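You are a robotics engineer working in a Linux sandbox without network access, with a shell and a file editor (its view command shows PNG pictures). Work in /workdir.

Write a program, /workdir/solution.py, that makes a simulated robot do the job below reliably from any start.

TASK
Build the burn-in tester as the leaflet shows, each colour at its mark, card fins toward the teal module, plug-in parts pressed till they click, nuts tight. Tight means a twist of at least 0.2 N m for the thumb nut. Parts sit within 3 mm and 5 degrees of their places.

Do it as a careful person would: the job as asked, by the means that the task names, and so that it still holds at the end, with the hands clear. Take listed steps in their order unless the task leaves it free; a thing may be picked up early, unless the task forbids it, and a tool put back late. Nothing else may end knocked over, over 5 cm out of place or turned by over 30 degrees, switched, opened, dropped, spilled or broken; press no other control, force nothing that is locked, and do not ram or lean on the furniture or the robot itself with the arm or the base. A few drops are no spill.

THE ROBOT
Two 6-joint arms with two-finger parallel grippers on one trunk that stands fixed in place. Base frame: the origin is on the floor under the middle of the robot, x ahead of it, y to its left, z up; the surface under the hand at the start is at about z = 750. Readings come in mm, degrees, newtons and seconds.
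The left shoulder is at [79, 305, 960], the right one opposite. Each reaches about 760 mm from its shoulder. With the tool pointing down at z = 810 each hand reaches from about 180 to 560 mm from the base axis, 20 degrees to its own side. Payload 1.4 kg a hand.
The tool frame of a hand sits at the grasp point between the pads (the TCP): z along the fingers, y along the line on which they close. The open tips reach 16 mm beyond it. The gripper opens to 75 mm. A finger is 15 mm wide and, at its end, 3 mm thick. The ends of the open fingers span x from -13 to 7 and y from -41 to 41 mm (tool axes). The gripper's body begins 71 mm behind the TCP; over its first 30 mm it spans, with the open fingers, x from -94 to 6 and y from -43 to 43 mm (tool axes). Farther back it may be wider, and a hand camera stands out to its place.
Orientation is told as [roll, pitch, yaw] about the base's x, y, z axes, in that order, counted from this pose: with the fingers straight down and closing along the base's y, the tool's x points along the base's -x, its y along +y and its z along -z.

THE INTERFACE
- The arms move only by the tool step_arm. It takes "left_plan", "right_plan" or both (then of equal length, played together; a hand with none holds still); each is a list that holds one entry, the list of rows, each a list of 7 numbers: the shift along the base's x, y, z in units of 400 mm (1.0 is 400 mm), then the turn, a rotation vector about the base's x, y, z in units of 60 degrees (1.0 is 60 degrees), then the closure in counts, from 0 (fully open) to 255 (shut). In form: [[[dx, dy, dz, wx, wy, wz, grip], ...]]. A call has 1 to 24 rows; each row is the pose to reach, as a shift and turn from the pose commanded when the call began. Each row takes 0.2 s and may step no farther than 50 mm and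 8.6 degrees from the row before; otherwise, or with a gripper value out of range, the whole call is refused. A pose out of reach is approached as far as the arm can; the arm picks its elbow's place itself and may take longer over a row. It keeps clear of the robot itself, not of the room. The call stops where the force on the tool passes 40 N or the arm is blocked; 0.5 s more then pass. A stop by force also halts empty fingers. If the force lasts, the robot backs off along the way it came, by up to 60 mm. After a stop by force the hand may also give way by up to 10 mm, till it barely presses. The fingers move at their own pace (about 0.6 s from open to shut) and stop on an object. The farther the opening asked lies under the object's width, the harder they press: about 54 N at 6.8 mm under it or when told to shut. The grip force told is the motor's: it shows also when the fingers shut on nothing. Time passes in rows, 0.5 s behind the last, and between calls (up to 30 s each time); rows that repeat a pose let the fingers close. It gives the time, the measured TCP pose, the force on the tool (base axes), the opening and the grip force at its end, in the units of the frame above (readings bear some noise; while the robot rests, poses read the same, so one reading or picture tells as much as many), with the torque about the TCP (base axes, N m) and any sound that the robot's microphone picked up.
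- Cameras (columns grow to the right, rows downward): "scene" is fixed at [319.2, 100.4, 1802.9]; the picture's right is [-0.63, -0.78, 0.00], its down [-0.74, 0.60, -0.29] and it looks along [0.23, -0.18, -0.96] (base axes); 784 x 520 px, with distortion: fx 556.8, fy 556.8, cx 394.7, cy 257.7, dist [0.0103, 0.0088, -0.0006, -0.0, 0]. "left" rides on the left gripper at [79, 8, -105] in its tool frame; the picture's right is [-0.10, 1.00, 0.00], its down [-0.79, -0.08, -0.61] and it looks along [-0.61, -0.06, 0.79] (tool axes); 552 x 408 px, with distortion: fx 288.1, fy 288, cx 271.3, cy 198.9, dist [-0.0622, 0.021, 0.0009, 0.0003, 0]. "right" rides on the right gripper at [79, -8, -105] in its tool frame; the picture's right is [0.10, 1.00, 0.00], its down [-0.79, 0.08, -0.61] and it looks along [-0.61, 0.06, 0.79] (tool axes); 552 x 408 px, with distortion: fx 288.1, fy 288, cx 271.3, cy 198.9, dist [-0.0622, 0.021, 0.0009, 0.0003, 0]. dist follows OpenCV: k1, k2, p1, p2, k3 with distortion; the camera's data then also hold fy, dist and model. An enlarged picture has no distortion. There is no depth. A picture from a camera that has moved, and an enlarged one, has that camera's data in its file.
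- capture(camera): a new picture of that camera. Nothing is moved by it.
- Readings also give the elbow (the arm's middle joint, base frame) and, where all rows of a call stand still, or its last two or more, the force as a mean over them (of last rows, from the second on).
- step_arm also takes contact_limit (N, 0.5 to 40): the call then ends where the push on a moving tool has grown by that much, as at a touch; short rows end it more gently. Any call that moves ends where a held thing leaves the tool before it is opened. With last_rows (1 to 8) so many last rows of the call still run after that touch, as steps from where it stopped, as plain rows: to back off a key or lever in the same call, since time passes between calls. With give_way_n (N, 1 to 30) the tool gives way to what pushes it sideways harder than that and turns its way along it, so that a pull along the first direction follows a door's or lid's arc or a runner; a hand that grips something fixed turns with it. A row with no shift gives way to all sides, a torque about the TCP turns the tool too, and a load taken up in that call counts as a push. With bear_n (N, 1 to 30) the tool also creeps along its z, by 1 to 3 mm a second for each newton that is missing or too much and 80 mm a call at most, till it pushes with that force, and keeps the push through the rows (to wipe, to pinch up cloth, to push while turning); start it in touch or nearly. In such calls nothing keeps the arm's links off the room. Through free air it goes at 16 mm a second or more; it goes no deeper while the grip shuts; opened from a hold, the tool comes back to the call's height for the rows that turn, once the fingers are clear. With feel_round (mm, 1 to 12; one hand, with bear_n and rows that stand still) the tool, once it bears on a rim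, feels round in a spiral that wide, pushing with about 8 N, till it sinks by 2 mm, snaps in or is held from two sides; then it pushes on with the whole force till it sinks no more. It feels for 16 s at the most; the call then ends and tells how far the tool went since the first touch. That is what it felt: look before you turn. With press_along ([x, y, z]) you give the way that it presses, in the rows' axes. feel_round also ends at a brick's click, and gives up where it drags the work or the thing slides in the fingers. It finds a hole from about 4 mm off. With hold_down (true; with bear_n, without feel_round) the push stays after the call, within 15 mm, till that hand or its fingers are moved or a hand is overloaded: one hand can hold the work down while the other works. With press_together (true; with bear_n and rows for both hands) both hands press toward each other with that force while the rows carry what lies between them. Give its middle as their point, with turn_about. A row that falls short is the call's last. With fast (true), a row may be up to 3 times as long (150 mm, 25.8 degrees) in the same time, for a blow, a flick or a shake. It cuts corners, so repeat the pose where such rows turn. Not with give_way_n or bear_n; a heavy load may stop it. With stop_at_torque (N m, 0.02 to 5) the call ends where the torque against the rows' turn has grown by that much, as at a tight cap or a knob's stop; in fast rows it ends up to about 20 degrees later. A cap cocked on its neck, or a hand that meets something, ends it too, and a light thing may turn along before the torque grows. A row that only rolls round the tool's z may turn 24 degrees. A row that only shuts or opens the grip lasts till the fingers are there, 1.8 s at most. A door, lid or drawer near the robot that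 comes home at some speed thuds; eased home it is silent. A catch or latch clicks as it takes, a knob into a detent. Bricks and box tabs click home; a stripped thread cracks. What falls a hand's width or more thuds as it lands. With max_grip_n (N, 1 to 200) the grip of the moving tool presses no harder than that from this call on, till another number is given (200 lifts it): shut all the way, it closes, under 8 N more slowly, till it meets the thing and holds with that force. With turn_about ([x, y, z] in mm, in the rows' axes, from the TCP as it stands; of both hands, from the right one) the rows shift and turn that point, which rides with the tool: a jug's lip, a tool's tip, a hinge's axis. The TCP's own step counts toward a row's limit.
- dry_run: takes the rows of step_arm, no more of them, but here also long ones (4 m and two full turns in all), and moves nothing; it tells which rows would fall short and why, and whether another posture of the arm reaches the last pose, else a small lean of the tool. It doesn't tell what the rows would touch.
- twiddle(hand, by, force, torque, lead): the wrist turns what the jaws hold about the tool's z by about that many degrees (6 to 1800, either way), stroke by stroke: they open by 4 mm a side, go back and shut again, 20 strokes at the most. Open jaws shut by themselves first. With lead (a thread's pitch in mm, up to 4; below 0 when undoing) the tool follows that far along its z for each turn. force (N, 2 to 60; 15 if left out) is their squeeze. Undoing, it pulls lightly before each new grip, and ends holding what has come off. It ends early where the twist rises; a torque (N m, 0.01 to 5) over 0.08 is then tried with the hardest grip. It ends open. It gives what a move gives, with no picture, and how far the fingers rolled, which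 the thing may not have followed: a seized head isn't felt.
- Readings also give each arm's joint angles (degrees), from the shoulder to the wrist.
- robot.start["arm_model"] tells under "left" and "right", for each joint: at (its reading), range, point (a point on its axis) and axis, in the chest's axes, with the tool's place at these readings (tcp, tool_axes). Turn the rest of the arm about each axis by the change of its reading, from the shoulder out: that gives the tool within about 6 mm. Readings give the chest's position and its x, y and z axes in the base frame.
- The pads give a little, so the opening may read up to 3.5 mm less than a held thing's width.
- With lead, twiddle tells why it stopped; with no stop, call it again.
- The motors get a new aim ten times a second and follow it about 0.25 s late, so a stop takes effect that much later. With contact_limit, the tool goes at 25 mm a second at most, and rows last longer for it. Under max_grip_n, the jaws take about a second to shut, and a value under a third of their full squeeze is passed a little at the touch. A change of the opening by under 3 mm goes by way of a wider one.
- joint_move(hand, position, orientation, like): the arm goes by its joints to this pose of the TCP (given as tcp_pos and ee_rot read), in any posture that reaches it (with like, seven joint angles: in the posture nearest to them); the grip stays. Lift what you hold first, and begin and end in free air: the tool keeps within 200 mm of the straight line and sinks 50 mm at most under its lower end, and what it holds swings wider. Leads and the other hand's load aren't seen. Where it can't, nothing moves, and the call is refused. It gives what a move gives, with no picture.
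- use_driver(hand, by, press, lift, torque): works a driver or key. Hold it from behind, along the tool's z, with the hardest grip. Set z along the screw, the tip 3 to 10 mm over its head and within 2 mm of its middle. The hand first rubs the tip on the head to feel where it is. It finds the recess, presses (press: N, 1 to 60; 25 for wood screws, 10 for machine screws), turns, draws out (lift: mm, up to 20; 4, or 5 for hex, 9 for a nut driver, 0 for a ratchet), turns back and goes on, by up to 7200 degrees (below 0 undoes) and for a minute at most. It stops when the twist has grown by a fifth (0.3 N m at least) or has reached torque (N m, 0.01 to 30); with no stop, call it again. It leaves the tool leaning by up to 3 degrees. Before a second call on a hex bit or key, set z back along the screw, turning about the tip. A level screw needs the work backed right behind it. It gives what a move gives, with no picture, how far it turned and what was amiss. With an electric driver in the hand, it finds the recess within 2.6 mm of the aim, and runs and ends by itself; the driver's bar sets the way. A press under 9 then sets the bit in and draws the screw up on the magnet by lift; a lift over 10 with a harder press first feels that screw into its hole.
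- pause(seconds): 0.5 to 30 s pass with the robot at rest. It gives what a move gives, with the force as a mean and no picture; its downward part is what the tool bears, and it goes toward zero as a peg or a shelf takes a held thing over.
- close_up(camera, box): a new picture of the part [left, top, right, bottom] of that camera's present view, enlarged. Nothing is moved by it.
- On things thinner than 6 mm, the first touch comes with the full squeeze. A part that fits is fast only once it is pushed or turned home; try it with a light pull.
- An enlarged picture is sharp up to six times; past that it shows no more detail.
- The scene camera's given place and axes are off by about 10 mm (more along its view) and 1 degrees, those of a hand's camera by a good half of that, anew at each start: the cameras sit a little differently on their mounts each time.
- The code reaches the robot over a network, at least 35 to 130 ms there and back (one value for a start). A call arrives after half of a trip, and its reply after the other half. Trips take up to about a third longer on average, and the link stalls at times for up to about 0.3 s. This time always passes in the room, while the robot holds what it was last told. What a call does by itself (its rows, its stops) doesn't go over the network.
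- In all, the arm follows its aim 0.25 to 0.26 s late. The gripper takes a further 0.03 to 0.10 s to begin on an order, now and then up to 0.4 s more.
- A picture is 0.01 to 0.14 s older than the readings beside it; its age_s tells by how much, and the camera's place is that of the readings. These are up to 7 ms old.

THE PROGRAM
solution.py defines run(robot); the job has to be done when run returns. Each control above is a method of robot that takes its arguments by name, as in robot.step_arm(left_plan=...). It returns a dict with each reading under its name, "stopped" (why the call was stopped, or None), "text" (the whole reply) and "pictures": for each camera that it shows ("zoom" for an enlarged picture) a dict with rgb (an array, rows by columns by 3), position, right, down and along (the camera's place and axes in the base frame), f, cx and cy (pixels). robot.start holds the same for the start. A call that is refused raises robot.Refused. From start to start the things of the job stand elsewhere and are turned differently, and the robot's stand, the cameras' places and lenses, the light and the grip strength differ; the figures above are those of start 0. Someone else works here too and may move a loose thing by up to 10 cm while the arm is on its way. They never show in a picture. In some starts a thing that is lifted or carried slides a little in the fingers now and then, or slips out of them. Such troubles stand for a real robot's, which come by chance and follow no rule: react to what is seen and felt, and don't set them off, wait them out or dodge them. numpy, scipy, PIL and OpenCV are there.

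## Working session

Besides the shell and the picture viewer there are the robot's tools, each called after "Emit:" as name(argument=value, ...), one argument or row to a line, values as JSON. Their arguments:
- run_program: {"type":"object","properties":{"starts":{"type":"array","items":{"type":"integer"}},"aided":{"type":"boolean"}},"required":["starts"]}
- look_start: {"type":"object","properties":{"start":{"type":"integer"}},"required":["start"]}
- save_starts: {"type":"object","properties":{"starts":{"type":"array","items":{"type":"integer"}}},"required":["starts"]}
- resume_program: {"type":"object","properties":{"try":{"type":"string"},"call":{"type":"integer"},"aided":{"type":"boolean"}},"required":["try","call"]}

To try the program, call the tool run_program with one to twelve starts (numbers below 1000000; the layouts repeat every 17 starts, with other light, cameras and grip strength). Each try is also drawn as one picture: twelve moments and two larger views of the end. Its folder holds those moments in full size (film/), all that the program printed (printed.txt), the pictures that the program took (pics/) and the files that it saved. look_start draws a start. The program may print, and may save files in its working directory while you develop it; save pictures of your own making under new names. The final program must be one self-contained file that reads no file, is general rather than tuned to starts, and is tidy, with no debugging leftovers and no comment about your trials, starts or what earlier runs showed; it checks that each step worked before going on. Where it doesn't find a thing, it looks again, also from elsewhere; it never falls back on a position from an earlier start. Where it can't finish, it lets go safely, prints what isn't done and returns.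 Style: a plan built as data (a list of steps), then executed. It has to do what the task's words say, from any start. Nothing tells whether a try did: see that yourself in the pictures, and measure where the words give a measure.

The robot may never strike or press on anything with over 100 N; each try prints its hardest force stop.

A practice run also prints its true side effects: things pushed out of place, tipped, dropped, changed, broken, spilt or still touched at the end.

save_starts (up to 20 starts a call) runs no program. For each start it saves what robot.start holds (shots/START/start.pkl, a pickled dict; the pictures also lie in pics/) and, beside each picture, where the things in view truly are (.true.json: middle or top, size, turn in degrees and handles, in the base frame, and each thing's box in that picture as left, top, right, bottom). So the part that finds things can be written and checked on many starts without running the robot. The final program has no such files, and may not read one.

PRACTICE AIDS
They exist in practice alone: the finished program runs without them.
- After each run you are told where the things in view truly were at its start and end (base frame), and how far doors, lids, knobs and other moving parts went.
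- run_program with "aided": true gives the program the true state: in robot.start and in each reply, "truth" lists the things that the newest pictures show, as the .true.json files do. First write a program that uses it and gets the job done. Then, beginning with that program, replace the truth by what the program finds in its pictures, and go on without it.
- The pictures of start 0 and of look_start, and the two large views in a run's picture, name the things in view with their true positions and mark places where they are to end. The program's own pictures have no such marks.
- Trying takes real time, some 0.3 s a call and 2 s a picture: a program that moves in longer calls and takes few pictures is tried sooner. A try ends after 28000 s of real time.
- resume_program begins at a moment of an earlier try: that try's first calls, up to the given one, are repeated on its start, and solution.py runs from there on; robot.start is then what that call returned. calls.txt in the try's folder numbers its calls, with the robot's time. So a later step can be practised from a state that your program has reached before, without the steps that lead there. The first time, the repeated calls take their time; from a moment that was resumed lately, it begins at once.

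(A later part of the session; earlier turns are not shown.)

```bash
cd /workdir; cat src/f_arm.py src/g_parts.py src/h_cell.py
```

```text
# ---------------------------------------------------------------- one arm

BASE, OFFSETS, MOUNT, SLACK = slice(0, 6), slice(6, 12), slice(12, 18), slice(18, 24)
SAFE_HEIGHT = TABLE + 122
STAND = (192.0, 868.0)  # a hand camera has to be farther ahead or higher than this
STRIDE = 38.0
FRICTION = np.array([0.17, 0.35, 0.27, 0.25, 0.28, 0.22])  # degrees by which a moving joint trails its command
BIAS = np.array([20, 20, 20, 4, 4, 4])  # the most by which the hand is taken to sag from its command
STIFFNESS = np.array([1400, 1400, 1400, 180, 180, 180])  # N mm per degree
ERROR_SPREAD = np.r_[3, 3, 4, 0.2, 0.2, 0.2, 1, 2, 3, 4, 4, 4, 2, 2, 2, 0.8, 0.8, 0.8, 0.8, 0.8, 0.8, 0.15, 0.15, 0.15]


class Trouble(Exception):
    """A step did not work out."""


class Arm:
    """One arm and its camera. Its pose is that of the real fingers: the reading plus the estimated errors."""

    def __init__(self, robot, side):
        self.robot, self.side = robot, side
        self.chain = Chain(robot.start['arm_model'][side], np.array([0, 0, 960.0]))
        self.errors = np.zeros(len(ERROR_SPREAD))
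        self.travelled, self.clicks, self.barred = 0.0, 0, []
        self.adrift = False  # after a call was cut short, the commanded pose is only roughly known
        self.reading = None
        self.take(robot.start)
        self.command, self.aimed, (self.lead, self.bias), self.wall = self.reading, self.reading, np.zeros((2, 6)), -np.inf
        self.opening, self.held, self.grasp, self.gripped, self.in_hand = self.gap, None, None, None, None
        self.lens = View(robot.start['pictures'][side])
        self.given_camera = inv(self.reading) @ self.lens.pose
        self.camera = self.given_camera

    def take(self, reply):
        turn = Rotation.from_euler('xyz', reply[self.side + '_ee_rot'], degrees=True).as_matrix()
        before, self.reading = self.reading, pose(reply[self.side + '_tcp_pos'], turn @ DOWN)
        if before is not None:
            self.travelled += norm(between(before, self.reading) * (1, 1, 1, 3, 3, 3))
        self.gap = reply[self.side + '_finger_gap']
        self.force = np.array(reply[self.side + '_contact_force'])
        self.torque = np.array(reply[self.side + '_torque'])
        self.text = reply.get('text', '')
        self.stopped = reply.get('stopped')
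        self.clicks += 'snap' in self.text

    def _base(self):
        return nudged(pose((*self.chain.base, 960)), self.errors[BASE]) @ pose((*-self.chain.base, -960))

    def _bent(self, tool, offsets):
        angles = self.chain.inverse(tool)[0]
        return self.chain.forward(angles + offsets)[0] @ inv(self.chain.forward(angles)[0]) @ tool

    def real(self, reading):
        tool = self._base() @ self._bent(reading, self.errors[OFFSETS]) @ nudged(np.eye(4), self.errors[MOUNT])
        return nudged(tool, self.errors[SLACK])

    def nominal(self, tool):
        """The pose that a faultless arm would have at the joint angles of this real pose."""
        return inv(self._base()) @ nudged(tool, -self.errors[SLACK]) @ inv(nudged(np.eye(4), self.errors[MOUNT]))

    def reading_for(self, tool):
        return self._bent(self.nominal(tool), -self.errors[OFFSETS])

    @property
    def pose(self):
        return self.real(self.reading)

    def room(self, tool):
        """How far the pose is from the limits of the arm's stretch and joints, from the robot's stand and from the wall."""
        angles, room = self.chain.inverse(self.nominal(tool))
        if room < 0:
            return room
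        angles = angles - self.errors[OFFSETS]
        reading, joints, _ = self.chain.forward(angles)
        lens = apply(reading, self.given_camera[:3, 3])
        aside = min(joints[2:, 1].min() - 50, apply(tool, HAND_BOUNDS)[:, 1].min()) - self.wall
        return min(room, self.chain.margin(angles), 2 * (lens[[0, 2]] - STAND).max(), aside)

    def outlines(self):
        """Convex pieces that hold the hand and the arm's links."""
        joints = self.chain.forward(self.chain.inverse(self.reading)[0])[1]
        return [apply(self.pose, gripper_points(self.gap, self.camera)),
                *((joints[link, None] + 48 * CUBE).reshape(-1, 3) for link in ([1, 2], [2, 3], [3, 5]))]

    def sensitivity(self, point):
        """How the hand's pose, taken about a point, changes with each of the errors."""
        tool, angles = self.pose, self.chain.inverse(self.reading)[0] + self.errors[OFFSETS]
        return np.hstack([lever(pose((*self.chain.base, 960)), point), self.chain.jacobian(angles, point),
                          lever(tool, point), lever(pose(tool[:3, 3]), point)])

    def commands(self, path, stride, turn=7.0, bearing=(0, 0, 0)):
        """Poses to command that lead through the path in spite of the joints' friction, bearing with a force."""
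        self.aimed, before, commands = self.reading, self.chain.inverse(self.reading)[0], []
        for goal in map(self.reading_for, path):
            twist = between(self.aimed, goal)
            count = max(1, int(np.ceil(max(norm(twist[:3]) / stride, norm(twist[3:]) / turn))))
            for row in steps(self.aimed, goal, count):
                angles = self.chain.inverse(row)[0]
                self.lead, before = np.clip(self.lead + 2 * (angles - before), -FRICTION, FRICTION), angles
                commands.append(self.strained(row, bearing))
            self.aimed = goal
        return commands

    def strained(self, reading, force):
        """The command under which the soft joints, held at the reading, bear on the pads with the force."""
        levers = self.chain.jacobian(self.chain.inverse(reading)[0], apply(reading, PAD))[:3]
        return nudged(self._bent(reading, self.lead + np.degrees(levers.T @ force) / STIFFNESS), self.bias)

    def learn_bias(self):
        """Takes the miss of a move through free air into later commands."""
        miss = between(self.reading, self.aimed)
        if self.adrift:
            log('  resync', miss)
            self.command, self.adrift = self.strained(self.reading, np.zeros(3)), False
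        else:
            log('  miss', self.side, miss, self.bias)
            self.bias = np.clip(self.bias + np.clip(0.6 * miss, -BIAS / 4, BIAS / 4), -BIAS, BIAS)

    def encode(self, commands):
        closure = float(np.clip(255 * (1 - self.opening / OPEN), 0, 255))
        return [[[*map(float, between(self.command, c) / (400, 400, 400, 60, 60, 60)), closure] for c in commands]]

    def move(self, *path, stride=STRIDE, free=True, force=None, **options):
        """Follows the path in straight lines and ends bearing with the force; false if cut short."""
        if force is None:
            return move_together({self: path}, stride, free, **options)
        commands = self.commands(path, stride)
        return play({self: commands + steps(commands[-1], self.strained(self.reading_for(path[-1]), force), 2)}, **options)

    def push(self, force, goal=None):
        reading = self.reading if goal is None else self.reading_for(goal)
        rows = steps(self.command, self.strained(reading, force), 3)
        done = play({self: rows})
        if not done and not self.stopped:
            self.command = rows[1]
        return done

    def twist(self, torque):
        """Adds so much torque about the upright, in N m, to what the hand bears with."""
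        axes = self.chain.jacobian(self.chain.inverse(self.command)[0])[5]
        return play({self: steps(self.command, self._bent(self.command, 1000 * torque * axes / STIFFNESS), 2)})

    def roll(self, path, opening, turn, bearing=(0, 0, 0), **options):
        """Opens or shuts the fingers, then follows a path that mainly turns, by so many degrees a row."""
        self.opening = opening
        return play({self: [self.command, *self.commands(path, STRIDE, turn + 2, bearing)]}, fast=turn > 7, **options)

    def relax(self):
        """Takes the strain off the hand where it is."""
        self.lead = np.zeros(6)
        self.push(np.zeros(3))

    def grip(self, opening, **options):
        self.opening = opening
        return play({self: [self.command]}, **options)

    def grips(self, width):
        return -3.5 < self.gap - width < 1.5

    def sweep(self, start, goal):
        """Poses from start to goal that swing round the shoulder with evenly turning wrist joints."""
        ends = np.array([self.chain.polar(p) for p in (start, goal)])
        change, twist = ends[1] - ends[0], between(start, goal)
        count = 1 + int(max(norm(twist[:3]) / 33, norm(twist[3:]) / 6, np.abs(change[3:]).max() / 7))
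        return [self.chain.from_polar(ends[0] + change * (k + 1) / count) for k in range(count)]

    def inward(self, place):
        """The level direction from a place toward the shoulder."""
        return np.r_[self.chain.base - place[:2, 3], 0] / norm(self.chain.base - place[:2, 3])

    def eased(self, tool, room=10):
        """The pose tipped, or else drawn in, as little as it takes to lie well within reach."""
        inward = self.inward(tool)
        for draw in range(0, 200, 15):
            for tip in sorted(range(-30, 31, 2), key=abs):
                eased = nudged(tool, np.r_[draw * inward, tip * np.cross(Z, inward)])
                if self.room(eased) >= room:
                    return eased
        return tool

    def raised(self, tool):
        """The pose lifted till the hand and what it holds clear everything on the bench."""
        points = gripper_points(max(self.opening, self.gap), self.camera)
        if self.held:
            points = np.r_[points, apply(self.in_hand, self.held.shape.corners)]
        eased = tool
        for _ in range(3):
            lift = SAFE_HEIGHT - apply(eased, points)[:, 2].min()
            tool = shifted(tool, Z * max(0.0, lift))
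            eased = self.eased(tool)
        return eased

    def travel(self, goal):
        """Up, across and down to the goal."""
        start, end = self.raised(self.pose), self.raised(goal)
        if not self.move(start, *map(self.raised, self.sweep(start, end)), end, goal):
            if not self.held or self.grips(self.grasp.width):
                self.barred.append(goal)
            raise Trouble(f'the {self.side} arm was stopped on its way')
        if norm(between(self.pose, goal)[:3]) > 6:
            self.move(goal)

    def settle(self, goal, way, within=0.8, tries=3):
        """Arrives at the goal in short steps along the way, and again from there if it misses."""
        for _ in range(tries):
            self.move(shifted(goal, -way), shifted(goal, -way / 2), stride=10)
            self.move(goal)
            if norm(between(self.pose, goal)[:3] * (1, 1, 0.4)) < within:
                break

    def look(self, points=None, zoom=3.0):
        """A picture from the hand camera, enlarged round the points, with the gripper blanked out."""
        if points is None:
            picture = self.robot.capture(camera=self.side)['pictures'][self.side]
        else:
            self.lens.pose = self.pose @ self.camera
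            picture = enlarge(self.robot, self.side, self.lens, points, zoom)
        view = View(picture)
        self.reading = view.pose @ inv(self.given_camera)
        view.pose, view.gap = self.camera, self.gap
        view.blank(gripper_outlines(self.gap))
        view.pose = self.pose @ self.camera
        return view

    def find_fingers(self):
        """Measures where the camera sits by the fingers' outline at two openings; true if it matched."""
        views, self.camera = [], self.given_camera
        for opening in (40.0, OPEN):
            self.grip(opening)
            view = self.look(apply(self.pose, [(6, y, z) for y in (-62, 62) for z in (-25, 30)]))
            view.pose, view.blind = self.given_camera, view.blind * 0
            views.insert(0, view)
        fits = [fit_shape(views[::turn], Fingers, np.eye(4), scatter((10, 10, 10, 0.4, 0.3, 0.4)), (), 60, (12, 8, 5, 3, 2),
                          pose(depth * self.given_camera[:3, 2])) for turn in (1, -1) for depth in (0, -10, 10, -20, 20)]
        best = max(fits, key=lambda fit: fit.share)
        self.camera = inv(best.pose) @ self.given_camera
        log(self.side, 'fingers', best.share, between(np.eye(4), best.pose))
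        return best.share > 0.7


def play(commands, **options):
    """Sends each arm's commands, all arms together; false if a call was cut short."""
    rows = {arm: [] for arm in commands}
    for arm, poses in commands.items():
        for last, goal in zip([arm.command, *poses], poses):
            twist = between(last, goal)
            count = 1 + int(max(norm(twist[:3]) / 48, norm(twist[3:]) / 8.3) / (3 if options.get('fast') else 1))
            rows[arm] += steps(last, goal, count)
    count = max(map(len, rows.values()))
    for first in range(0, count, 24):
        parts = {arm: (r + r[-1:] * (count - len(r)))[first:first + 24] for arm, r in rows.items()}
        reply = next(iter(rows)).robot.step_arm(**{arm.side + '_plan': arm.encode(p) for arm, p in parts.items()}, **options)
        short = bool(reply['stopped']) or 'out of reach' in reply['text']
        for arm, part in parts.items():
            arm.take(reply)
            arm.command = arm.reading if short else part[-1]
            arm.adrift |= short
        if short:
            return False
    return True


def move_together(paths, stride=STRIDE, free=True, **options):
    """Leads each arm through its path; free says that nothing is touched on the way."""
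    arrived = play({arm: arm.commands(path, stride) for arm, path in paths.items()}, **options)
    for arm in paths if arrived and free else ():
        arm.learn_bias()
    return arrived


def enlarge(robot, camera, whole, points, zoom):
    """A close-up of the camera's whole view that holds the points, enlarged by zoom at the most."""
    size, pixels = whole.size, whole.project(points)
    low, high = np.clip(pixels.min(0), 0, size), np.clip(pixels.max(0), 0, size)
    half = size * np.clip(((high - low) / size).max(), 1 / zoom, 1) / 2
    middle = np.clip((low + high) / 2, half, size - half)
    return robot.close_up(camera=camera, box=[int(v) for v in (*(middle - half), *(middle + half))])['pictures']['zoom']


# ---------------------------------------------------------------- things, grips and seats

PRESSES = (9, 15, 21)  # N, one after the other till a part clicks
TILTS = (0, 6, 12, 18, 21, 24, 30, 35, 40, 44, 48, 51, 54)

# yaw of the closing line from the thing's y, height of the gripped point, width there, spare opening,
# cost, how far the tips reach past the point, and by how much the closing line may slope
Grip = namedtuple('Grip', 'yaw height width spare cost depth cants', defaults=(0, 8, (0,)))

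# the colours by which a thing is spotted (None: its own), the width and height of that patch and its reach from the thing's middle
Cue = namedtuple('Cue', 'looks width height slack')

# entry is how far above its seat a part first meets the chassis
Kind = namedtuple('Kind', 'cue entry grips', defaults=(0, ()))
KINDS = {
    'chassis': Kind(Cue(['pcb'], 150, 14, 60)),
    'card rack': Kind(Cue(['dark'], 60, 20, 70)),
    'fan tray': Kind(Cue(['dark'], 45, 30, 70)),
    'fuse strip': Kind(Cue(['dark'], 30, 5, 80), 0, [Grip(90, 9, 8.6, 14, 0, 4)]),
    'bar rest': Kind(Cue(['dark', 'grey'], 30, 15, 80)),
    'module': Kind(Cue(None, 24, 20, 14), 5.5, [Grip(0, 16, 30, 16), Grip(90, 16, 52, 14, 12)]),
    'relay': Kind(Cue(None, 24, 28, 14), 5.5, [Grip(0, 22, 28, 16), Grip(90, 22, 21, 16)]),
    'fan': Kind(Cue(None, 30, 30, 30), 16, [Grip(0, 50, 60, 13), Grip(0, 57, 60, 13, 14), Grip(90, 50, 15, 16, 15)]),
    'card': Kind(Cue(None, 14, 10, 40), 25.8, [Grip(0, 58, 11.7, 12), Grip(90, 62.5, 47.6, 12, 40)]),
    'fuse': Kind(Cue(None, 10, 5, 14), 7.5, [Grip(90, 21, 5.1, 12), Grip(0, 21, 18.8, 10, 25)]),
    'bar': Kind(Cue(None, 22, 9, 80), 19.4, [Grip(90, 9.5, 22, 16), Grip(90, 4.5, 23, 7, 0, 6.5, (-21, -19, -16, 16, 19, 21)),
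                                             Grip(90, 4.5, 23, 7, 40, 6.5, (-35, -31, -27, -24, 24, 27, 31, 35))]),
    'nut': Kind(Cue(None, 24, 10, 14), 10.4, [Grip(0, 9, 24.5, 14, 0, 6, (0, -10, 10))])}


class Thing:
    """A rigid thing and where it is believed to be; slot is its pose in the frame of its holder, if it has one."""

    def __init__(self, kind, shape, holder=None, slot=(0, 0, 0)):
        self.kind, self.shape, self.pose, self.holder, self.slot = kind, shape, None, holder, pose(slot)
        self.cue, self.entry, self.grips = KINDS[kind]
        self.paint, self.strokes = PAINTS[shape.paint[0]], 0
        self.name = f'{self.paint} {kind}' if kind in KIT_PAINTS else kind
        self.turns, self.tilts = (range(0, 180, 15), (0,)) if kind == 'nut' else ((0,), TILTS)

    @property
    def body(self):
        return self.shape, self.pose

    def corners(self, margin=0.0):
        return apply(self.pose, self.shape.middle + CUBE * ((self.shape.high - self.shape.low) / 2 + margin))


def make_kit():
    """The chassis, the holders and the parts, in the order in which they are looked for."""
    rack, tray = Thing('card rack', rack_shape()), Thing('fan tray', fan_tray_shape())
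    strip, rest = Thing('fuse strip', fuse_strip_shape()), Thing('bar rest', bar_rest_shape())
    kit = [Thing('chassis', chassis_shape(KIT_PAINTS)), rack, tray, strip, rest, Thing('bar', bar_shape(), rest, (0, 0, 12))]
    kit += [Thing('card', card_shape(paint), rack, (0, 64 - 32 * k, 4)) for k, paint in enumerate(KIT_PAINTS['card'])]
    kit += [Thing('fuse', fuse_shape(paint), strip, (0, 72 - 36 * k, 4)) for k, paint in enumerate(KIT_PAINTS['fuse'])]
    kit += [Thing('module', module_shape(paint)) for paint in KIT_PAINTS['module']]
    for y in (48, -48):
        kit += [Thing('fan', fan_shape(), tray, (0, y, 4)), Thing('relay', relay_shape()), Thing('nut', nut_shape())]
    return kit


# the seats of each kind of part in the chassis' frame, from +y to -y, the kinds in the leaflet's order
SEATS = {'module': [(-45, y, PCB) for y in (106, -106)], 'relay': [(58, y, PCB) for y in (106, -106)],
         'fan': [(71, y, PCB) for y in (36, -36)], 'card': [(12, y, PCB + 1.4) for y in ROW],
         'fuse': [(-57.7, y, PCB + 0.4) for y in ROW], 'bar': [(12, 0, POST_TOP)],
         'nut': [(*post, POST_TOP + 9) for post in POSTS]}


# ---------------------------------------------------------------- the two arms, the cameras and the chassis

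PARKED = {'left': pose((200, 400, 960), aim(10, 0)), 'right': pose((200, -360, 960), aim(-10, 0))}


class Cell:
    """Keeps the arms' errors and the chassis' place in one Kalman filter, fed by the hand cameras."""

    def __init__(self, robot):
        self.robot = robot
        self.arms = {side: Arm(robot, side) for side in ('left', 'right')}
        self.things, self.marks, self.walls, self.front = make_kit(), dict(KIT_PAINTS), [], 0.0
        self.chassis = self.things[0]
        self.covariance = np.diag(np.r_[ERROR_SPREAD, ERROR_SPREAD, 15, 15, 1.5] ** 2)
        self.scene = View(robot.start['pictures']['scene'])
        self.given_scene = self.scene.pose

    def of_kind(self, kind):
        return [thing for thing in self.things if thing.kind == kind]

    def contents(self, holder):
        return [thing for thing in self.things if thing.holder is holder]

    def put(self, thing, place):
        """Notes where a thing is, and with it what stands in it."""
        thing.pose = place
        for part in self.contents(thing):
            part.pose = place @ part.slot

    def bodies(self, *left_out):
        return [t.body for t in self.things if t.pose is not None and t not in left_out]

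    def obstacles(self, *left_out):
        return self.bodies(*left_out) + self.walls

    def park(self, *working):
        """Takes the arms out of the way, but for the working ones."""
        for side, arm in self.arms.items():
            if arm not in working and norm(between(arm.pose, PARKED[side])[:3]) > 50:
                arm.travel(PARKED[side])

    def overview(self, points=None, zoom=6.0):
        """A picture from the scene camera, enlarged round the points, with the arms blanked out."""
        view = View(self.robot.capture(camera='scene')['pictures']['scene'] if points is None
                    else enlarge(self.robot, 'scene', self.scene, points, zoom))
        view.pose = self.scene.pose @ inv(self.given_scene) @ view.pose
        view.blank([piece for arm in self.arms.values() for piece in arm.outlines()])
        return view

    def loosen_chassis(self, shift, turn):
        self.covariance[-3:, -3:] += np.diag(np.square([shift, shift, turn]))

    def sight_chassis(self, arm, view):
        """Fits the chassis in a hand picture and updates the filter; the view's pose follows."""
        own = np.arange(24) + 24 * (arm.side == 'right')
        kept = np.ones(len(self.covariance))
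        kept[own[SLACK]] = np.exp(-arm.travelled / 120) * (0.8 if arm.travelled > 1 else 1)
        self.covariance *= np.outer(kept, kept)
        self.covariance[own[SLACK], own[SLACK]] += (1 - kept[own[SLACK]] ** 2) * ERROR_SPREAD[SLACK] ** 2
        arm.errors[SLACK] *= kept[own[SLACK]]
        arm.travelled, view.pose = 0.0, arm.pose @ arm.camera

        others = self.bodies(self.chassis) + ([(arm.held.shape, arm.pose @ arm.in_hand)] if arm.held else [])
        place = self.chassis.pose
        model = np.zeros((6, len(kept)))
        model[:, own], model[[0, 1, 5], [-3, -2, -1]] = -arm.sensitivity(place[:3, 3]), 1
        for slid in (0.0, 8.0):
            covariance = self.covariance + np.diag(np.r_[np.zeros(48), slid, slid, slid / 4] ** 2)
            expected = model @ covariance @ model.T
            fit = search_shape([view], self.chassis.shape, place, expected, others, good=0.7, tries=8)
            if fit.share < 0.55 or fit.count < 80:
                log(arm.side, 'chassis FAILED', fit.share, fit.count, between(place, fit.pose))
                continue
            noise = np.linalg.inv(fit.information + 1e-4 * np.eye(6)) + np.diag(np.square([0.15] * 3 + [0.06] * 3))
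            surprise = between(place, fit.pose) @ np.linalg.solve(expected + noise, between(place, fit.pose))
            log(arm.side, 'chassis', fit.share, fit.count, between(place, fit.pose), surprise)
            if surprise < (80 if slid else 30):
                break
        else:
            return False
        self.covariance = covariance
        seen = inv(view.pose) @ fit.pose
        start, change = (np.r_[self.arms['left'].errors, self.arms['right'].errors, place[:2, 3], yaw_of(place)],
                         np.zeros(len(kept)))
        for _ in range(3):
            model[:, own] = -arm.sensitivity(self.chassis.pose[:3, 3])
            gain = self.covariance @ model.T @ np.linalg.inv(model @ self.covariance @ model.T + noise)
            change = gain @ (between(self.chassis.pose, view.pose @ seen) + model @ change)
            state = start + change
            self.arms['left'].errors, self.arms['right'].errors = state[:24], state[24:48]
            self.put(self.chassis, flat(*state[48:]))
            view.pose = arm.pose @ arm.camera
        self.covariance -= gain @ model @ self.covariance
        self.covariance = (self.covariance + self.covariance.T) / 2
        return True
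```

```bash
cd /workdir; cat src/i_plan.py src/j_survey.py
```

```text
# ---------------------------------------------------------------- choosing grasps

STANDOFF = 55.0
DRAG = 65.0
PINCH = Grip(0, 8.4, 10, 8, 0, -6, (-64, 64))
WORK_X, WORK_Y = 398.0, -45.0  # where the chassis has to stand for upright hands to reach both studs
STEEP_TILTS = (*range(0, 30, 6), *range(30, 55), 58, 62, 66, 70)

# a pose of a part, how far it is lifted from there, by how much the fingers open there at the most,
# how hard it is pressed there and whether the closing line is levelled for it
Station = namedtuple('Station', 'pose lift spare press level', defaults=(25, OPEN, 0, False))


class Grasp:
    """A pose of the tool in the part's frame."""

    def __init__(self, arm, grip, turn, tilt, cant=0.0):
        self.arm, self.tilt, self.cant, self.width = arm, tilt, cant, grip.width
        self.opening = min(OPEN, grip.width + grip.spare)
        self.pose, self.level = (pose(Z * grip.height) @ pose(turn=rot(Z * (grip.yaw + turn)) @ rot(X * slope) @ aim(0, tilt))
                                 @ pose(Z * (grip.depth - TIP)) for slope in (cant, 0))
        self.cost = grip.cost + 0.5 * abs(tilt - 12) + abs(cant)

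    def like(self, other):
        return self.arm is other.arm and norm(rotvec(self.pose @ inv(other.pose))) < 10


def grasps_of(part, arms, exact=True):
    """The grasps that are good for fitting the part or, if not exact, at least for moving it."""
    return [Grasp(arm, grip, turn + flip, tilt, cant) for arm in arms for grip in part.grips for turn in part.turns
            for flip in (0, 180) for tilt in (part.tilts if exact else STEEP_TILTS)
            for cant in grip.cants if not (exact and cant)]


def reach_cost(arm, tool, station):
    """How hard it is for the arm to get to the tool's pose, to press there and to get away; infinite if it can't."""
    room = arm.room(tool)
    least = room if room < 3 else min(room, arm.room(shifted(tool, Z * station.lift)), arm.room(tool @ pose(-Z * STANDOFF)))
    if least < (7 if station.press else 3):
        return np.inf
    pressing = arm.room(arm.real(arm.strained(arm.reading_for(tool), -Z * station.press))) if station.press else room
    barred = sum(norm(between(tool, goal) * (1, 1, 1, 6, 6, 6)) < 100 for goal in arm.barred)
    return max(0.0, 35 - room) ** 2 / 25 + 5 * max(0.0, 10 - least) + max(0.0, -pressing) + 60 * barred


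def crowding_cost(arm, tool, opening, bodies, least):
    """How near the gripper comes to other things there and on its way there; infinite if it hits them."""
    points = gripper_points(opening, arm.camera)
    tips = points[:, 2] > -12
    near = clearance(apply(tool, points[tips]), bodies)
    if near <= least:
        return np.inf
    far = clearance(np.r_[apply(tool, points[~tips]), apply(tool @ pose(-Z * STANDOFF), points)], bodies)
    return np.inf if far < 1.5 else 3 * max(0.0, 2.5 - near) + 2 * max(0.0, 10 - far) + 10 * max(0.0, 3 - far)


def rank(grasps, stations, bodies):
    """Cost and grasp, cheapest first, of those that work at every station."""
    queue = [(grasp.cost, k, 0) for k, grasp in enumerate(grasps)]
    heapq.heapify(queue)
    while queue:
        cost, k, checks = heapq.heappop(queue)
        grasp, station = grasps[k], stations[checks % len(stations)]
        tool = station.pose @ (grasp.level if station.level else grasp.pose)
        if checks == 2 * len(stations):
            yield cost, grasp
            continue
        if checks < len(stations):
            cost += reach_cost(grasp.arm, tool, station)
        else:
            opening = min(grasp.opening, grasp.width + station.spare)
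            cost += crowding_cost(grasp.arm, tool, opening, bodies, -2.0 if grasp.cant else 0.3)
        if cost < np.inf:
            heapq.heappush(queue, (cost, k, checks + 1))


def best_grasp(grasps, stations, bodies):
    return next(rank(grasps, stations, bodies), (np.inf, None))


def workable(grasps, station, bodies, count):
    """The cheapest few grasps, unlike each other, that work at the station."""
    found = []
    for _, grasp in rank(grasps, [station], bodies):
        if not any(map(grasp.like, found)):
            found.append(grasp)
        if len(found) == count:
            break
    return found


def free_spots(cell, part, near):
    """For each spot on the front of the bench, the nearest first, the part's poses that have room round them."""
    spots, bodies = np.mgrid[290:561:30, -430:351:30].reshape(2, -1).T, cell.obstacles(part)
    low, high = part.shape.low[:2] - 28, part.shape.high[:2] + 28
    footprint = np.mgrid[low[0]:high[0]:6j, low[1]:high[1]:12j, 10:11].reshape(3, -1).T
    for spot in sorted(spots, key=lambda spot: norm(spot - near)):
        places = [flat(*spot, yaw) for yaw in range(0, 360, 15)]
        yield [place for place in places if apply(place, footprint)[:, 0].min() > cell.front + 15
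               and clearance(apply(place, footprint), bodies) > 8]


def plan_staging(cell, part, arms, goal):
    """A grasp that takes the part, and a place to set it down from which one of the arms takes it to the goal."""
    origin, bodies = Station(part.pose), cell.obstacles(part)
    firsts = workable(grasps_of(part, cell.arms.values(), False), origin, bodies, 4)
    seconds = workable(grasps_of(part, arms), goal, bodies, 8)
    if firsts and seconds:
        bases = [grasps[0].arm.chain.base for grasps in (firsts, seconds)]
        for places in free_spots(cell, part, np.mean(bases, axis=0) * (0, 1) + (380, 0)):
            options = []
            for place in places:
                cost, first = best_grasp(firsts, [origin, Station(shifted(place, Z * 3), level=True)], bodies)
                if first:
                    options.append((cost + best_grasp(seconds, [Station(place), goal], bodies)[0], first, place))
            cost, first, place = min(options, key=itemgetter(0), default=(np.inf, None, None))
            if cost < np.inf:
                return first, place
    return None, None


def plan_dragging(cell, part):
    """A grasp on the near edge of a nut's rim, with the hand on its side for the sake of reach."""
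    grasps = [Grasp(arm, PINCH, turn, 0, cant) for arm in cell.arms.values() for turn in range(0, 360, 4) for cant in PINCH.cants]
    for _, grasp in rank(grasps, [Station(part.pose, 12)], cell.obstacles(part)):
        way = [shifted(part.pose, DRAG * share * grasp.arm.inward(part.pose)) for share in (0.5, 1)]
        if best_grasp([grasp], [Station(place, 12) for place in way], cell.obstacles(part))[1]:
            return grasp
    return None


def find_lane(cell):
    """The least room on the roomiest way that brings the chassis to where both arms can work, and that way."""
    chassis = cell.chassis
    (x, y), yaw = chassis.pose[:2, 3], yaw_of(chassis.pose)
    xs, ys = np.linspace(x, WORK_X, int(abs(x - WORK_X) / 10) + 2), y + np.arange(-120, 121, 4.0)
    points = np.concatenate([apply(t.pose, t.shape.points[::3]) for t in cell.things
                             if t.pose is not None and chassis not in (t, t.holder)])
    aside = np.abs(points[:, 1] - ys[:, None]) - chassis.shape.high[1]
    room = np.array([np.maximum(np.abs(points[:, 0] - x) - chassis.shape.high[0], aside).min(1) for x in xs])
    penalty = np.maximum(35 - room, 0) ** 2 / 10 + 20 * np.maximum(8 - room, 0) ** 2
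    swerve = np.where(np.abs(ys - ys[:, None]) < 13, (ys - ys[:, None]) ** 2 / 8, np.inf)
    cost, origins = np.where(ys == y, 0, np.inf), []
    for row in penalty[1:]:
        origins.append((cost + swerve).argmin(1))
        cost = (cost + swerve).min(1) + row
    columns = [(cost + 4 * penalty[-1] + (ys - WORK_Y) ** 2 / 100).argmin()]
    for origin in origins[:0:-1]:
        columns.insert(0, origin[columns[0]])
    way = [flat(*stop) for stop in zip(xs[1:], ys[columns], np.linspace(yaw, 0, len(columns) + 1)[1:])]
    return room[np.arange(1, len(xs)), columns].min(), way


# ---------------------------------------------------------------- finding things on the table

BENCH = np.array([(200, -600), (850, 440)])
LOOKS = {'pcb': 'pcb', 'black': 'dark', 'card': 'dark', 'teal': 'teal', 'grey': 'grey', 'steel': 'grey',
         'blue': 'blue', 'brass': 'brass', **dict.fromkeys(('purple', 'red', 'orange', 'yellow', 'green'), 'gaudy')}


def colour_maps(view):
    """For each way that a thing can look, how much each pixel of the view looks that way."""
    hue, saturation, value = np.moveaxis(cv2.cvtColor(view.smooth / 255, cv2.COLOR_RGB2HSV), 2, 0)

    def ramp(values, zero, one):
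        return np.clip((values - zero) / (one - zero), 0, 1)

    def near(wanted, width):
        return ramp(np.abs(wrap(hue - wanted)), 1.5 * width, width)

    wooden = (near(42, 18) > 0.5) & (saturation > 0.1) & (value > 0.35)
    tint, light = (np.median(channel[wooden]) if wooden.any() else 1.0 for channel in (saturation, value))
    vivid, bright, glare = ramp(saturation, 0.28, 0.45) * ramp(value, 0.1, 0.2), value / light, ramp(value, 0.9, 0.97)
    maps = {'pcb': near(140, 22) * vivid, 'teal': near(180, 13) * vivid, 'blue': near(225, 14) * ramp(saturation, 0.4, 0.55),
            'gaudy': ramp(saturation - near(42, 18) * (tint - 0.1), 0.2, 0.35) * ramp(bright, 0.35, 0.55) * (1 - near(205, 30)),
            'dark': ramp(bright, 0.6, 0.45) * ramp(saturation * bright, 0.22, 0.14),
            'grey': np.maximum(near(215, 50), ramp(saturation, 0.12, 0.06) * (1 - glare))
            * ramp(saturation, 0.38, 0.28) * ramp(bright, 0.35, 0.5),
            'brass': near(42, 12) * ramp(saturation, tint + 0.1, tint + 0.2) * ramp(bright, 1.0, 0.85)}
    maps['wood'] = near(42, 18) * ramp(saturation + 0.05 * glare, 0.04, 0.1) * ramp(bright, 0.45, 0.65) * (1 - maps['brass'])
    return {name: m.astype(np.float32) for name, m in maps.items()}


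def paint_over(view, bodies, corner, size):
    """Which paint (1 + its index) covers each pixel of a window of the view."""
    canvas, solids = np.zeros(size[::-1], np.uint8), []
    ring = np.array([(np.cos(a), np.sin(a), z) for a in np.arange(12) * np.pi / 6 for z in (-1, 1)])
    for shape, place in bodies:
        for lo, hi, axis, paint in zip(shape.lo, shape.hi, shape.axis, shape.paint):
            points = apply(place, (lo + hi) / 2 + (ring if axis == 2 else CUBE) * (hi - lo) / 2)
            solids.append((points[:, 2].max(), paint, points))
    for _, paint, points in sorted(solids, key=lambda solid: solid[0]):
        outline = cv2.convexHull(np.rint(8 * (view.project(points) - corner)).astype(np.int32))
        cv2.fillConvexPoly(canvas, outline, int(paint) + 1, shift=3)
    return canvas


def match_colours(view, maps, bodies, place, slack):
    """Slides the bodies (given in the frame of place) by up to slack mm to where the colours suit them best."""
    placed = [(shape, place @ offset) for shape, offset in bodies]
    pixels = view.project(np.concatenate([apply(p, shape.corners) for shape, p in placed]))
    scale = view.f / norm(place[:3, 3] - view.pose[:3, 3])
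    rim, slack = int(6 * scale) + 1, int(slack * scale) + 1
    corner = pixels.min(0).astype(int) - rim
    size = np.minimum(pixels.max(0).astype(int) + rim + 1 - corner, 2 * view.size)
    canvas = paint_over(view, placed, corner, size)
    halo = cv2.dilate(canvas, np.ones((2 * rim - 1,) * 2, np.uint8)) > 0
    halo &= canvas == 0
    weights = {'wood': 0.4 * halo / max(halo.sum(), 1)}
    for index in np.unique(canvas[canvas > 0]):
        look = LOOKS.get(PAINTS[index - 1])
        if look:
            weights[look] = weights.get(look, 0) + (canvas == index)
    total = sum(np.sqrt(w.sum()) for look, w in weights.items() if look != 'wood') + 1e-6
    score = 0
    for look, weight in weights.items():
        if look != 'wood':
            weight = np.sqrt(weight.sum()) / total * (weight / weight.sum() - 0.5 * halo / max(halo.sum(), 1))
        window = cv2.warpAffine(maps[look], np.c_[np.eye(2), slack - corner], tuple(map(int, size + 2 * slack)))
        score = score + cv2.matchTemplate(window, weight.astype(np.float32), cv2.TM_CCORR)
    _, best, _, spot = cv2.minMaxLoc(score)
    middle = apply(placed[0][1], placed[0][0].middle)
    return best / 1.4, shifted(place, view.on_plane(view.project(middle) + spot - slack, middle[2])[0] - middle)


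def seeds(view, image, width, height, count):
    """Places where a patch of that width stands out most in the image."""
    scale = view.f / norm(view.pose[:3, 3] - (550, -100, TABLE))
    blur, found = max(0.8, width * scale / 3), []
    image = cv2.GaussianBlur(image, (0, 0), blur) - 0.8 * cv2.blur(image, (int(9 * blur),) * 2)
    for _ in range(count):
        _, peak, _, spot = cv2.minMaxLoc(image)
        if peak > 0.04:
            cv2.circle(image, spot, int(max(width, 25) * scale), 0, -1)
            found.append(view.on_plane(np.array(spot, float), TABLE + height)[0, :2])
    return found


def bench_maps(view):
    """The colour maps of a whole view, without what lies beyond the bench or is bulkier than the kit's things."""
    maps = colour_maps(view)
    area = np.zeros_like(view.blind)
    corners = view.project([(x, y, TABLE) for x in BENCH[:, 0] for y in BENCH[:, 1]])
    cv2.fillConvexPoly(area, cv2.convexHull(np.clip(corners, -9999, 9999).astype(np.int32)), 1)
    radius = 65 * view.f / norm(view.pose[:3, 3] - (550, -100, TABLE))
    foreign = cv2.blur(maps['wood'] + maps['pcb'], (int(radius / 2),) * 2) < 0.5
    cores = cv2.distanceTransform(foreign.astype(np.uint8), cv2.DIST_L2, 5) > radius
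    bulky = cv2.distanceTransform(1 - cores.astype(np.uint8), cv2.DIST_L2, 5) < radius + 2
    return {look: image * (area & ~bulky & (view.blind == 0)) for look, image in maps.items()}


def erase(view, maps, bodies):
    """Takes things that are accounted for out of the maps."""
    covered = cv2.dilate(paint_over(view, bodies, (0, 0), view.size), np.ones((3, 3), np.uint8)) > 0
    for look, image in maps.items():
        image[covered] = 0.7 * (look == 'wood')


def best_match(view, maps, bodies, places, slack):
    return max((match_colours(view, maps, bodies, place, slack) for place in places), key=itemgetter(0))


def locate(cell, thing, look, view, maps, spread=(2, 2, 1.5, 0.3, 0.3, 3)):
    """The pose of a thing, with what stands in it, at the likeliest spot that a close-up bears out; and that close-up."""
    bodies = [(thing.shape, np.eye(4))] + [(part.shape, part.slot) for part in cell.contents(thing)]
    shape, cue, before = joined(bodies), thing.cue, 0.0 if thing.pose is None else yaw_of(thing.pose)
    yaws = np.arange(-84, 90, 12) * (thing.kind != 'nut')
    spots = seeds(view, sum(maps[look] for look in cue.looks or [LOOKS.get(thing.paint, 'grey')]), cue.width, cue.height, 9)
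    options = [best_match(view, maps, bodies, [flat(*spot, yaw) for yaw in set(yaws)], cue.slack) for spot in spots]
    if thing.pose is not None:
        score, place = match_colours(view, maps, bodies, thing.pose, 8)
        options.append((score + 0.08, place))
    best = 0.0, None
    for rough, place in sorted(options, key=itemgetter(0), reverse=True)[:3]:
        if rough < 0.3 or best[0] > rough + 0.55:
            break
        close = look(apply(place, shape.middle + CUBE * ((shape.high - shape.low) / 2 + 25)))
        score, place = best_match(close, colour_maps(close), bodies, [turned(place, yaw / 3) for yaw in set(yaws)], 12)
        fit = search_shape([close], shape, place, scatter(spread), good=0.6, tries=5)
        log('  locate', thing.name, rough, score, fit.share, fit.count, between(flat(0, 0), fit.pose))
        keep('locate ' + thing.name, close, bodies=[(shape, fit.pose)])
        if score > 0.35 and fit.share > 0.3:
            best = max(best, (score + fit.share, (turned(fit.pose, 180 * round((before - yaw_of(fit.pose)) / 180)), close)), key=itemgetter(0))
    return best[1] or (None, None)


def best_order(paints, colours):
    """The order of the paints that suits the colours best; colours that are not numbers have no say."""
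    def hue(colour):
        return np.divide(colour, np.sum(colour) + 1.0)

    misfit = {paint: np.nan_to_num([norm(hue(COLOURS[paint]) - hue(c)) for c in colours]) for paint in paints}
    return min(permutations(paints), key=lambda order: sum(misfit[paint][k] for k, paint in enumerate(order)))


def sort_contents(cell, holder, view):
    """Tells by their colours which part stands in which of a holder's slots."""
    parts = cell.contents(holder)
    if len({part.paint for part in parts}) > 1:
        slots = [part.slot for part in parts]
        tops = np.array([apply(part.pose, Z * part.shape.high[2]) for part in parts])
        for slot, paint in zip(slots, best_order([part.paint for part in parts], view.colours(tops, []))):
            part = next(part for part in parts if part.paint == paint)
            parts.remove(part)
            part.slot = slot
        cell.put(holder, holder.pose)


def search(cell, look, things, known):
    """Looks for the things with one camera; gives those that it did not find."""
    view, missing = look(), []
    maps = bench_maps(view)
    keep('whole', view)
    erase(view, maps, [t.body for lead in known for t in (lead, *cell.contents(lead))])
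    for thing in things:
        place, close = locate(cell, thing, look, view, maps)
        if place is None:
            missing.append(thing)
            continue
        level = flat(*place[:2, 3], yaw_of(place) * (thing.kind != 'nut'))
        if thing is not cell.chassis:
            cell.put(thing, level)
            sort_contents(cell, thing, close)
        elif norm(between(thing.pose, level) * (1, 1, 0, 0, 0, 2)) > 7:
            cell.put(thing, level)
            cell.loosen_chassis(5, 1.5)
        erase(view, maps, [t.body for t in (thing, *cell.contents(thing))])
    return missing


def lookouts(cell):
    """Moves the arms to one pose after another from which a hand camera overlooks the bench."""
    for x, y, yaw in ((420, 300, 0), (420, 200, 35), (250, 300, 0), (250, 200, 50)):
        for arm, side in ((cell.arms['right'], -1), (cell.arms['left'], 1)):
            cell.park(arm)
            arm.travel(arm.eased(pose((x, side * y, TABLE + 260), aim(-side * yaw, 0))))
            yield arm


def survey(cell):
    """Finds all that is not in a hand or a holder, with the hand cameras where the scene camera fails."""
    cell.park()
    held = [arm.held for arm in cell.arms.values()]
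    things = [thing for thing in cell.things if thing.holder is None and thing not in held]
    missing = search(cell, cell.overview, things, [])
    poses = lookouts(cell)
    while any(thing.pose is None or thing.grips or cell.contents(thing) for thing in missing):
        arm = next(poses, None)
        if arm is None:
            break
        missing = search(cell, arm.look, missing, [thing for thing in things if thing not in missing])
    for thing in missing:
        if thing.pose is None:
            raise Trouble(f'the {thing.name} is nowhere to be seen')


def measure_bench(cell):
    """Notes the bench's front edge, and takes its right edge for a wall."""
    view = cell.overview()
    grid = np.moveaxis(np.mgrid[100:800:5, -800:300:5, TABLE:TABLE + 1], 0, -1)[:, :, 0]
    pixels = view.project(grid).astype(np.float32)
    wood = cv2.remap(colour_maps(view)['wood'] * (view.blind == 0), pixels[..., 0], pixels[..., 1], cv2.INTER_LINEAR) > 0.6
    cell.front, right = grid[np.argmax(wood.mean(1) > 0.15), np.argmax(wood.mean(0) > 0.3), :2]
    cell.walls = [(Shape([box('grey', (0, 1000), (-300, 0), (0, 500))], 100), flat(0, right - 5))]
    cell.arms['right'].wall = right - 5
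    log('bench', cell.front, right)


def spot_chassis(cell):
    """The chassis' pose by the scene camera, as far as that camera's place is known."""
    cell.park()
    view = cell.overview()
    seen = locate(cell, cell.chassis, cell.overview, view, bench_maps(view), (6, 6, 12, 0.8, 0.8, 3))[0]
    if seen is None:
        raise Trouble('the chassis is nowhere to be seen')
    return seen


def find_chassis(cell):
    """Finds the chassis, and by it the errors of the arms and the cameras; reads its marks."""
    seen = spot_chassis(cell)
    cell.put(cell.chassis, flat(*seen[:2, 3], yaw_of(seen)))
    cell.loosen_chassis(10, 1)
    colours = {kind: [] for kind in MARKS}
    for arm, side in ((cell.arms['right'], -1), (cell.arms['left'], 1)):
        cell.park(arm)
        sightings = 0
        for x, y, z, yaw, tilt in ((-190, 110, 140, -35, 5), (-130, 20, 130, 10, 25), (-70, 130, 150, -60, 25)):
            arm.travel(arm.eased(cell.chassis.pose @ pose((x, side * y, z), aim(side * yaw, tilt)), 15))
            if not sightings and not arm.find_fingers():
                continue
            view = arm.look()
            if cell.sight_chassis(arm, view):
                sightings += 1
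                for kind, points in MARKS.items():
                    colours[kind].append(view.colours(apply(cell.chassis.pose, points), [cell.chassis.body]))
        if sightings < 2:
            raise Trouble(f'the {arm.side} hand camera does not make out the chassis')
    for kind, samples in colours.items():
        cell.marks[kind] = best_order(KIT_PAINTS[kind], np.ma.median(np.ma.masked_invalid(samples), axis=0).filled(np.nan))
    log('marks', cell.marks)
    cell.chassis.shape = chassis_shape(cell.marks)
    again = spot_chassis(cell)
    if norm(between(seen, again)[:2]) > 6:
        raise Trouble('the chassis has moved')
    cell.scene.pose = cell.chassis.pose @ inv(again) @ cell.scene.pose
    log('chassis', between(flat(0, 0), cell.chassis.pose), between(cell.given_scene, cell.scene.pose))
```

```bash
cd /workdir; cat src/k_skills.py
```

```text
# ---------------------------------------------------------------- taking and moving things

RESTING = (4, 4, 1.2, 0.4, 0.4, 3)


def inspect(cell, arm, thing):
    """Measures a resting thing with the hand camera; its holder and its neighbours there follow."""
    lean = 2.0 if thing.kind in ('card', 'fuse') else 0.0
    for margin, doubt in ((16, 1), (45, 3)):
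        view = arm.look(thing.corners(margin))
        covariance = scatter(np.multiply(RESTING, (doubt, doubt, 1, 1, 1, doubt))) + scatter((0, 0, 0, lean, lean / 2, 0), thing.pose)
        fit = search_shape([view], thing.shape, thing.pose, covariance, cell.bodies(thing))
        log('inspect', thing.name, arm.side, fit.share, fit.count, between(thing.pose, fit.pose))
        keep('inspect ' + thing.name, view, arm, bodies=[(thing.shape, fit.pose)], guess=thing.pose, others=cell.bodies(thing))
        if fit.share > 0.45:
            place = upright(fit.pose, thing.grips[0].height)
            if thing.holder:
                cell.put(thing.holder, shifted(thing.holder.pose, place[:3, 3] - thing.pose[:3, 3]))
            cell.put(thing, place)
            return
    raise Trouble(f'the {thing.name} is not where it was')


def approach(cell, thing, grasp):
    """Brings the hand before the thing and measures it from there."""
    arm = grasp.arm
    cell.park(arm)
    arm.opening = grasp.opening
    arm.travel(thing.pose @ grasp.pose @ pose(-Z * STANDOFF))
    before = thing.pose
    inspect(cell, arm, thing)
    if norm(between(before, thing.pose) * (1, 1, 0, 0, 0, 1)) > 12:
        raise Trouble(f'the {thing.name} has moved')


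def take_hold(cell, thing, grasp):
    arm = grasp.arm
    approach(cell, thing, grasp)
    goal = thing.pose @ grasp.pose
    for back in (30, 20):
        arm.move(goal @ pose(-Z * (back + 10)), goal @ pose(-Z * back), stride=12)
    arm.move(goal, stride=7, free=not grasp.cant)
    log(' at', between(goal, arm.pose), arm.force)
    if norm(between(goal, arm.pose)[:3] * (1, 1, not grasp.cant)) > 1.5:
        arm.settle(goal, 8 * goal[:3, 2], 1.5, 2)
    arm.grip(0, max_grip_n=200)
    if 1 < arm.gap - grasp.width < 5:  # the fingertips have met the holder
        log(' too low', between(goal, arm.pose), arm.gap)
        arm.grip(grasp.opening)
        arm.settle(shifted(goal, Z * 2), -Z * 5, 1.5, 2)
        arm.grip(0)
    log(' gripped', between(goal, arm.pose), arm.gap)
    if not arm.grips(grasp.width):
        raise Trouble(f'the fingers missed the {thing.name}')


def withdraw(arm, opening):
    """Opens the fingers and draws the hand back along them."""
    arm.grip(min(OPEN, opening))
    arm.move(arm.pose @ pose(-Z * 20), arm.eased(arm.pose @ pose(-Z * STANDOFF), 5), stride=14)


def pick(cell, part, grasp):
    """Takes the part and lifts it clear."""
    arm = grasp.arm
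    take_hold(cell, part, grasp)
    slide = (apply(inv(arm.pose) @ part.pose @ grasp.pose, PAD) - PAD) * (1, 0, 1)
    arm.held, arm.grasp = part, grasp
    arm.in_hand = arm.gripped = shifted(inv(grasp.pose), slide)
    part.pose, part.holder = None, None
    lifted = shifted(arm.pose, Z * 28)
    arm.move(lifted, stride=7, free=False)
    if grasp.cant:  # such a grip is less sure, so the part is brought nearer before it goes higher
        arm.move(shifted(lifted, 70 * arm.inward(lifted)), stride=20)
    log(' lifted', arm.gap)
    check_held(arm)


def check_held(arm):
    if not arm.grips(arm.grasp.width):
        raise Trouble(f'the {arm.held.name} slipped out of the fingers')


def measure_held(cell, arm, view):
    """Finds how the part lies in the hand: as it was gripped, or else as it has slid."""
    part, pads = arm.held, arm.pose @ pose(PAD)
    guess = arm.pose @ arm.gripped
    fit = search_shape([view], part.shape, guess, scatter((1.5, 0.3, 1.5, 0.6, 0.6, 0.6), guess, pads), cell.bodies(), 0.8, 4)
    log(' in hand', fit.share, fit.count, between(arm.gripped, inv(arm.pose) @ fit.pose))
    if fit.share < 0.85:
        slid = search_shape([view], part.shape, guess, scatter((4, 0.3, 4, 0.6, 6, 0.6), guess, pads), cell.bodies(), 0.85, 8)
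        log('  loose', slid.share, slid.count, between(arm.gripped, inv(arm.pose) @ slid.pose))
        if slid.share > max(0.5, fit.share + 0.15):
            fit, arm.gripped = slid, inv(arm.pose) @ slid.pose
    if fit.share > 0.45:
        arm.in_hand = inv(arm.pose) @ fit.pose


def let_go(arm, spare):
    """Releases the part where it is."""
    part, part.pose = arm.held, arm.pose @ arm.in_hand
    arm.held = None
    withdraw(arm, arm.grasp.width + spare)


def set_down(cell, arm, place):
    """Puts the part in the hand on the table."""
    part, grasp = arm.held, arm.grasp
    goal = place @ grasp.level
    arm.travel(shifted(goal, Z * 25))
    check_held(arm)
    arm.move(shifted(goal, Z * 8), shifted(goal, Z * 1), stride=5, free=False, force=-2 * Z)
    log(' set down', between(goal, arm.pose), arm.force, arm.gap)
    arm.relax()
    let_go(arm, grasp.opening - grasp.width)
    middle = apply(part.pose, Z * part.grips[0].height)
    part.pose = flat(*middle[:2], yaw_of(part.pose) * (part.kind != 'nut'))


def drag(cell, nut, grasp):
    """Slips one finger under the rim of a nut that is too far off to be gripped, pinches it and draws it nearer."""
    arm = grasp.arm
    approach(cell, nut, grasp)
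    goal, inward = nut.pose @ grasp.pose, arm.inward(nut.pose)
    back = goal[:3, 2] * (-1, -1, 0) / norm(goal[:2, 2])
    arm.move(shifted(goal, 26 * back + 14 * Z), stride=10)
    arm.settle(shifted(goal, 12 * back + 6 * Z), -8 * back - 4 * Z, 2)
    log(' over', between(goal, arm.pose))
    arm.move(shifted(goal, 10 * back), stride=3, free=False, force=-1.5 * Z)
    log(' touch', between(goal, arm.pose), arm.force)
    for beyond in (3, 5.5, 8, 10.5):
        play({arm: arm.commands([shifted(goal, -beyond * back)], 2, bearing=-1.5 * Z)})
        log(' under', between(goal, arm.pose), arm.force)
        if between(goal, arm.pose)[:3] @ back < -0.5:
            break
    arm.grip(0, max_grip_n=20)
    log(' pinched', between(goal, arm.pose), arm.force, arm.gap)
    if arm.gap < grasp.width - 3.5:
        raise Trouble('the fingers missed the nut')
    end = shifted(goal, DRAG * inward)
    arm.move(shifted(goal, 8 * Z), shifted(end, 8 * Z), shifted(end, 3 * Z), stride=5, free=False)
    log(' drawn', between(end, arm.pose), arm.force, arm.gap)
    arm.grip(grasp.opening + 4)
    arm.move(shifted(end, 12 * back + 2 * Z), stride=3, free=False)
    withdraw(arm, grasp.opening + 4)
    cell.put(nut, shifted(nut.pose, DRAG * inward))


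def make_room(cell):
    """Slides the fuse strip aside, by no more than it takes, where it narrows the chassis' way too much."""
    strip = cell.of_kind('fuse strip')[0]
    start, least = strip.pose, find_lane(cell)[0]
    outward = Y * np.sign(start[1, 3] - cell.chassis.pose[1, 3])
    options = []
    for shift in range(10, 36, 5) if least < 6 else ():
        cell.put(strip, shifted(start, shift * outward))
        options.append((min(find_lane(cell)[0], 10) - shift / 100, shift))
    cell.put(strip, start)
    room, shift = max(options, default=(least, 0))
    log('lane', least, room, shift)
    stations = [Station(start), Station(shifted(start, shift * outward))]
    grasp = room > least + 2 and best_grasp(grasps_of(strip, cell.arms.values()), stations, cell.obstacles(strip, *cell.contents(strip)))[1]
    if grasp:
        take_hold(cell, strip, grasp)
        before = grasp.arm.pose
        grasp.arm.move(shifted(before, shift * outward), stride=5, free=False)
        grasp.arm.relax()
        cell.put(strip, grasp.arm.pose @ inv(before) @ strip.pose)
        withdraw(grasp.arm, grasp.opening)


def haul(cell):
    """Takes the chassis by both posts and draws it along the lane."""
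    chassis, holds = cell.chassis, {}
    for arm, (x, y) in zip((cell.arms['left'], cell.arms['right']), POSTS):
        tool = arm.eased(chassis.pose @ pose((x, y, 68), aim(-10 * np.sign(y), 30)), 12)
        holds[arm], arm.opening = inv(chassis.pose) @ tool, 40
        if norm(holds[arm][:2, 3] - (x, y)) > 1:
            raise Trouble('the chassis is out of reach')
        arm.travel(tool @ pose(-Z * 45))
    if not all([cell.sight_chassis(arm, arm.look()) for arm in holds]):
        raise Trouble('the chassis is not where it was')

    def lead(way, **options):
        return move_together({arm: [place @ hold for place in way] for arm, hold in holds.items()}, **options)

    def hands_off():
        return np.mean([between(chassis.pose @ hold, arm.pose)[:3] for arm, hold in holds.items()], axis=0) * (1, 1, 0)

    way = find_lane(cell)[1]
    lead([chassis.pose], stride=15)
    for arm in holds:
        arm.opening = 0
    lead([chassis.pose], free=False)
    log('gaps', [arm.gap for arm in holds], hands_off())
    if not all(arm.grips(11) for arm in holds):
        raise Trouble('the fingers missed the posts')
    cell.loosen_chassis(6, 2)
    cell.put(chassis, way[-1])
    if lead(way, free=False):
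        log('lag', hands_off(), [arm.force for arm in holds])
        lead(steps(way[-1], shifted(way[-1], -hands_off()), 3), free=False)
    play({arm: steps(arm.command, arm.strained(arm.reading, np.zeros(3)), 3) for arm in holds})
    cell.put(chassis, shifted(chassis.pose, hands_off()))
    for arm in holds:
        arm.opening = 40
    play({arm: [arm.command] for arm in holds})
    move_together({arm: [arm.pose @ pose(-Z * 45)] for arm in holds})
    if not all([cell.sight_chassis(arm, arm.look()) for arm in holds]):
        raise Trouble('the chassis did not follow')
    log('chassis', between(flat(0, 0), chassis.pose))


def draw_near(cell):
    """Brings the chassis to where both hands can work on it upright."""
    if cell.chassis.pose[0, 3] > WORK_X + 10:
        make_room(cell)
        haul(cell)
        survey(cell)
    if cell.chassis.pose[0, 3] > WORK_X + 10:
        raise Trouble('the chassis is still too far off')


def fetch(cell, kind, paint, seat):
    """Gets a part for the seat into a hand that can fit it, by way of a nearer place if need be."""
    parts = [part for part in cell.of_kind(kind) if part.holder is not cell.chassis and paint in (None, part.paint)]
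    arms = turning_arms(cell, seat) if kind == 'nut' else list(cell.arms.values())
    for _ in range(4):
        goal = Station(cell.chassis.pose @ seat, parts[0].entry + 25, 7, PRESSES[-1] * (kind not in ('bar', 'nut')))
        cost, grasp, part = min(((*best_grasp(grasps_of(part, arms), [Station(part.pose), goal], cell.obstacles(part)), part)
                                 for part in parts), key=itemgetter(0))
        if grasp:
            log('== ', part.name, grasp.arm.side, grasp.width, grasp.tilt, cost)
            pick(cell, part, grasp)
            return grasp.arm
        if kind in ('card', 'fuse'):
            break
        parts.sort(key=lambda part: min(norm(part.pose[:2, 3] - arm.chain.base) for arm in cell.arms.values()))
        grasp, place = plan_staging(cell, parts[0], arms, goal)
        if grasp:
            log('== stage', parts[0].name, grasp.arm.side, grasp.tilt, grasp.cant, between(flat(0, 0), place))
            pick(cell, parts[0], grasp)
            set_down(cell, grasp.arm, place)
            continue
        grasp = kind == 'nut' and plan_dragging(cell, parts[0])
        if not grasp:
            break
        log('== drag', parts[0].name, grasp.arm.side, grasp.cant)
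        drag(cell, parts[0], grasp)
    raise Trouble(f'no hand can bring a {kind} to its seat')
```

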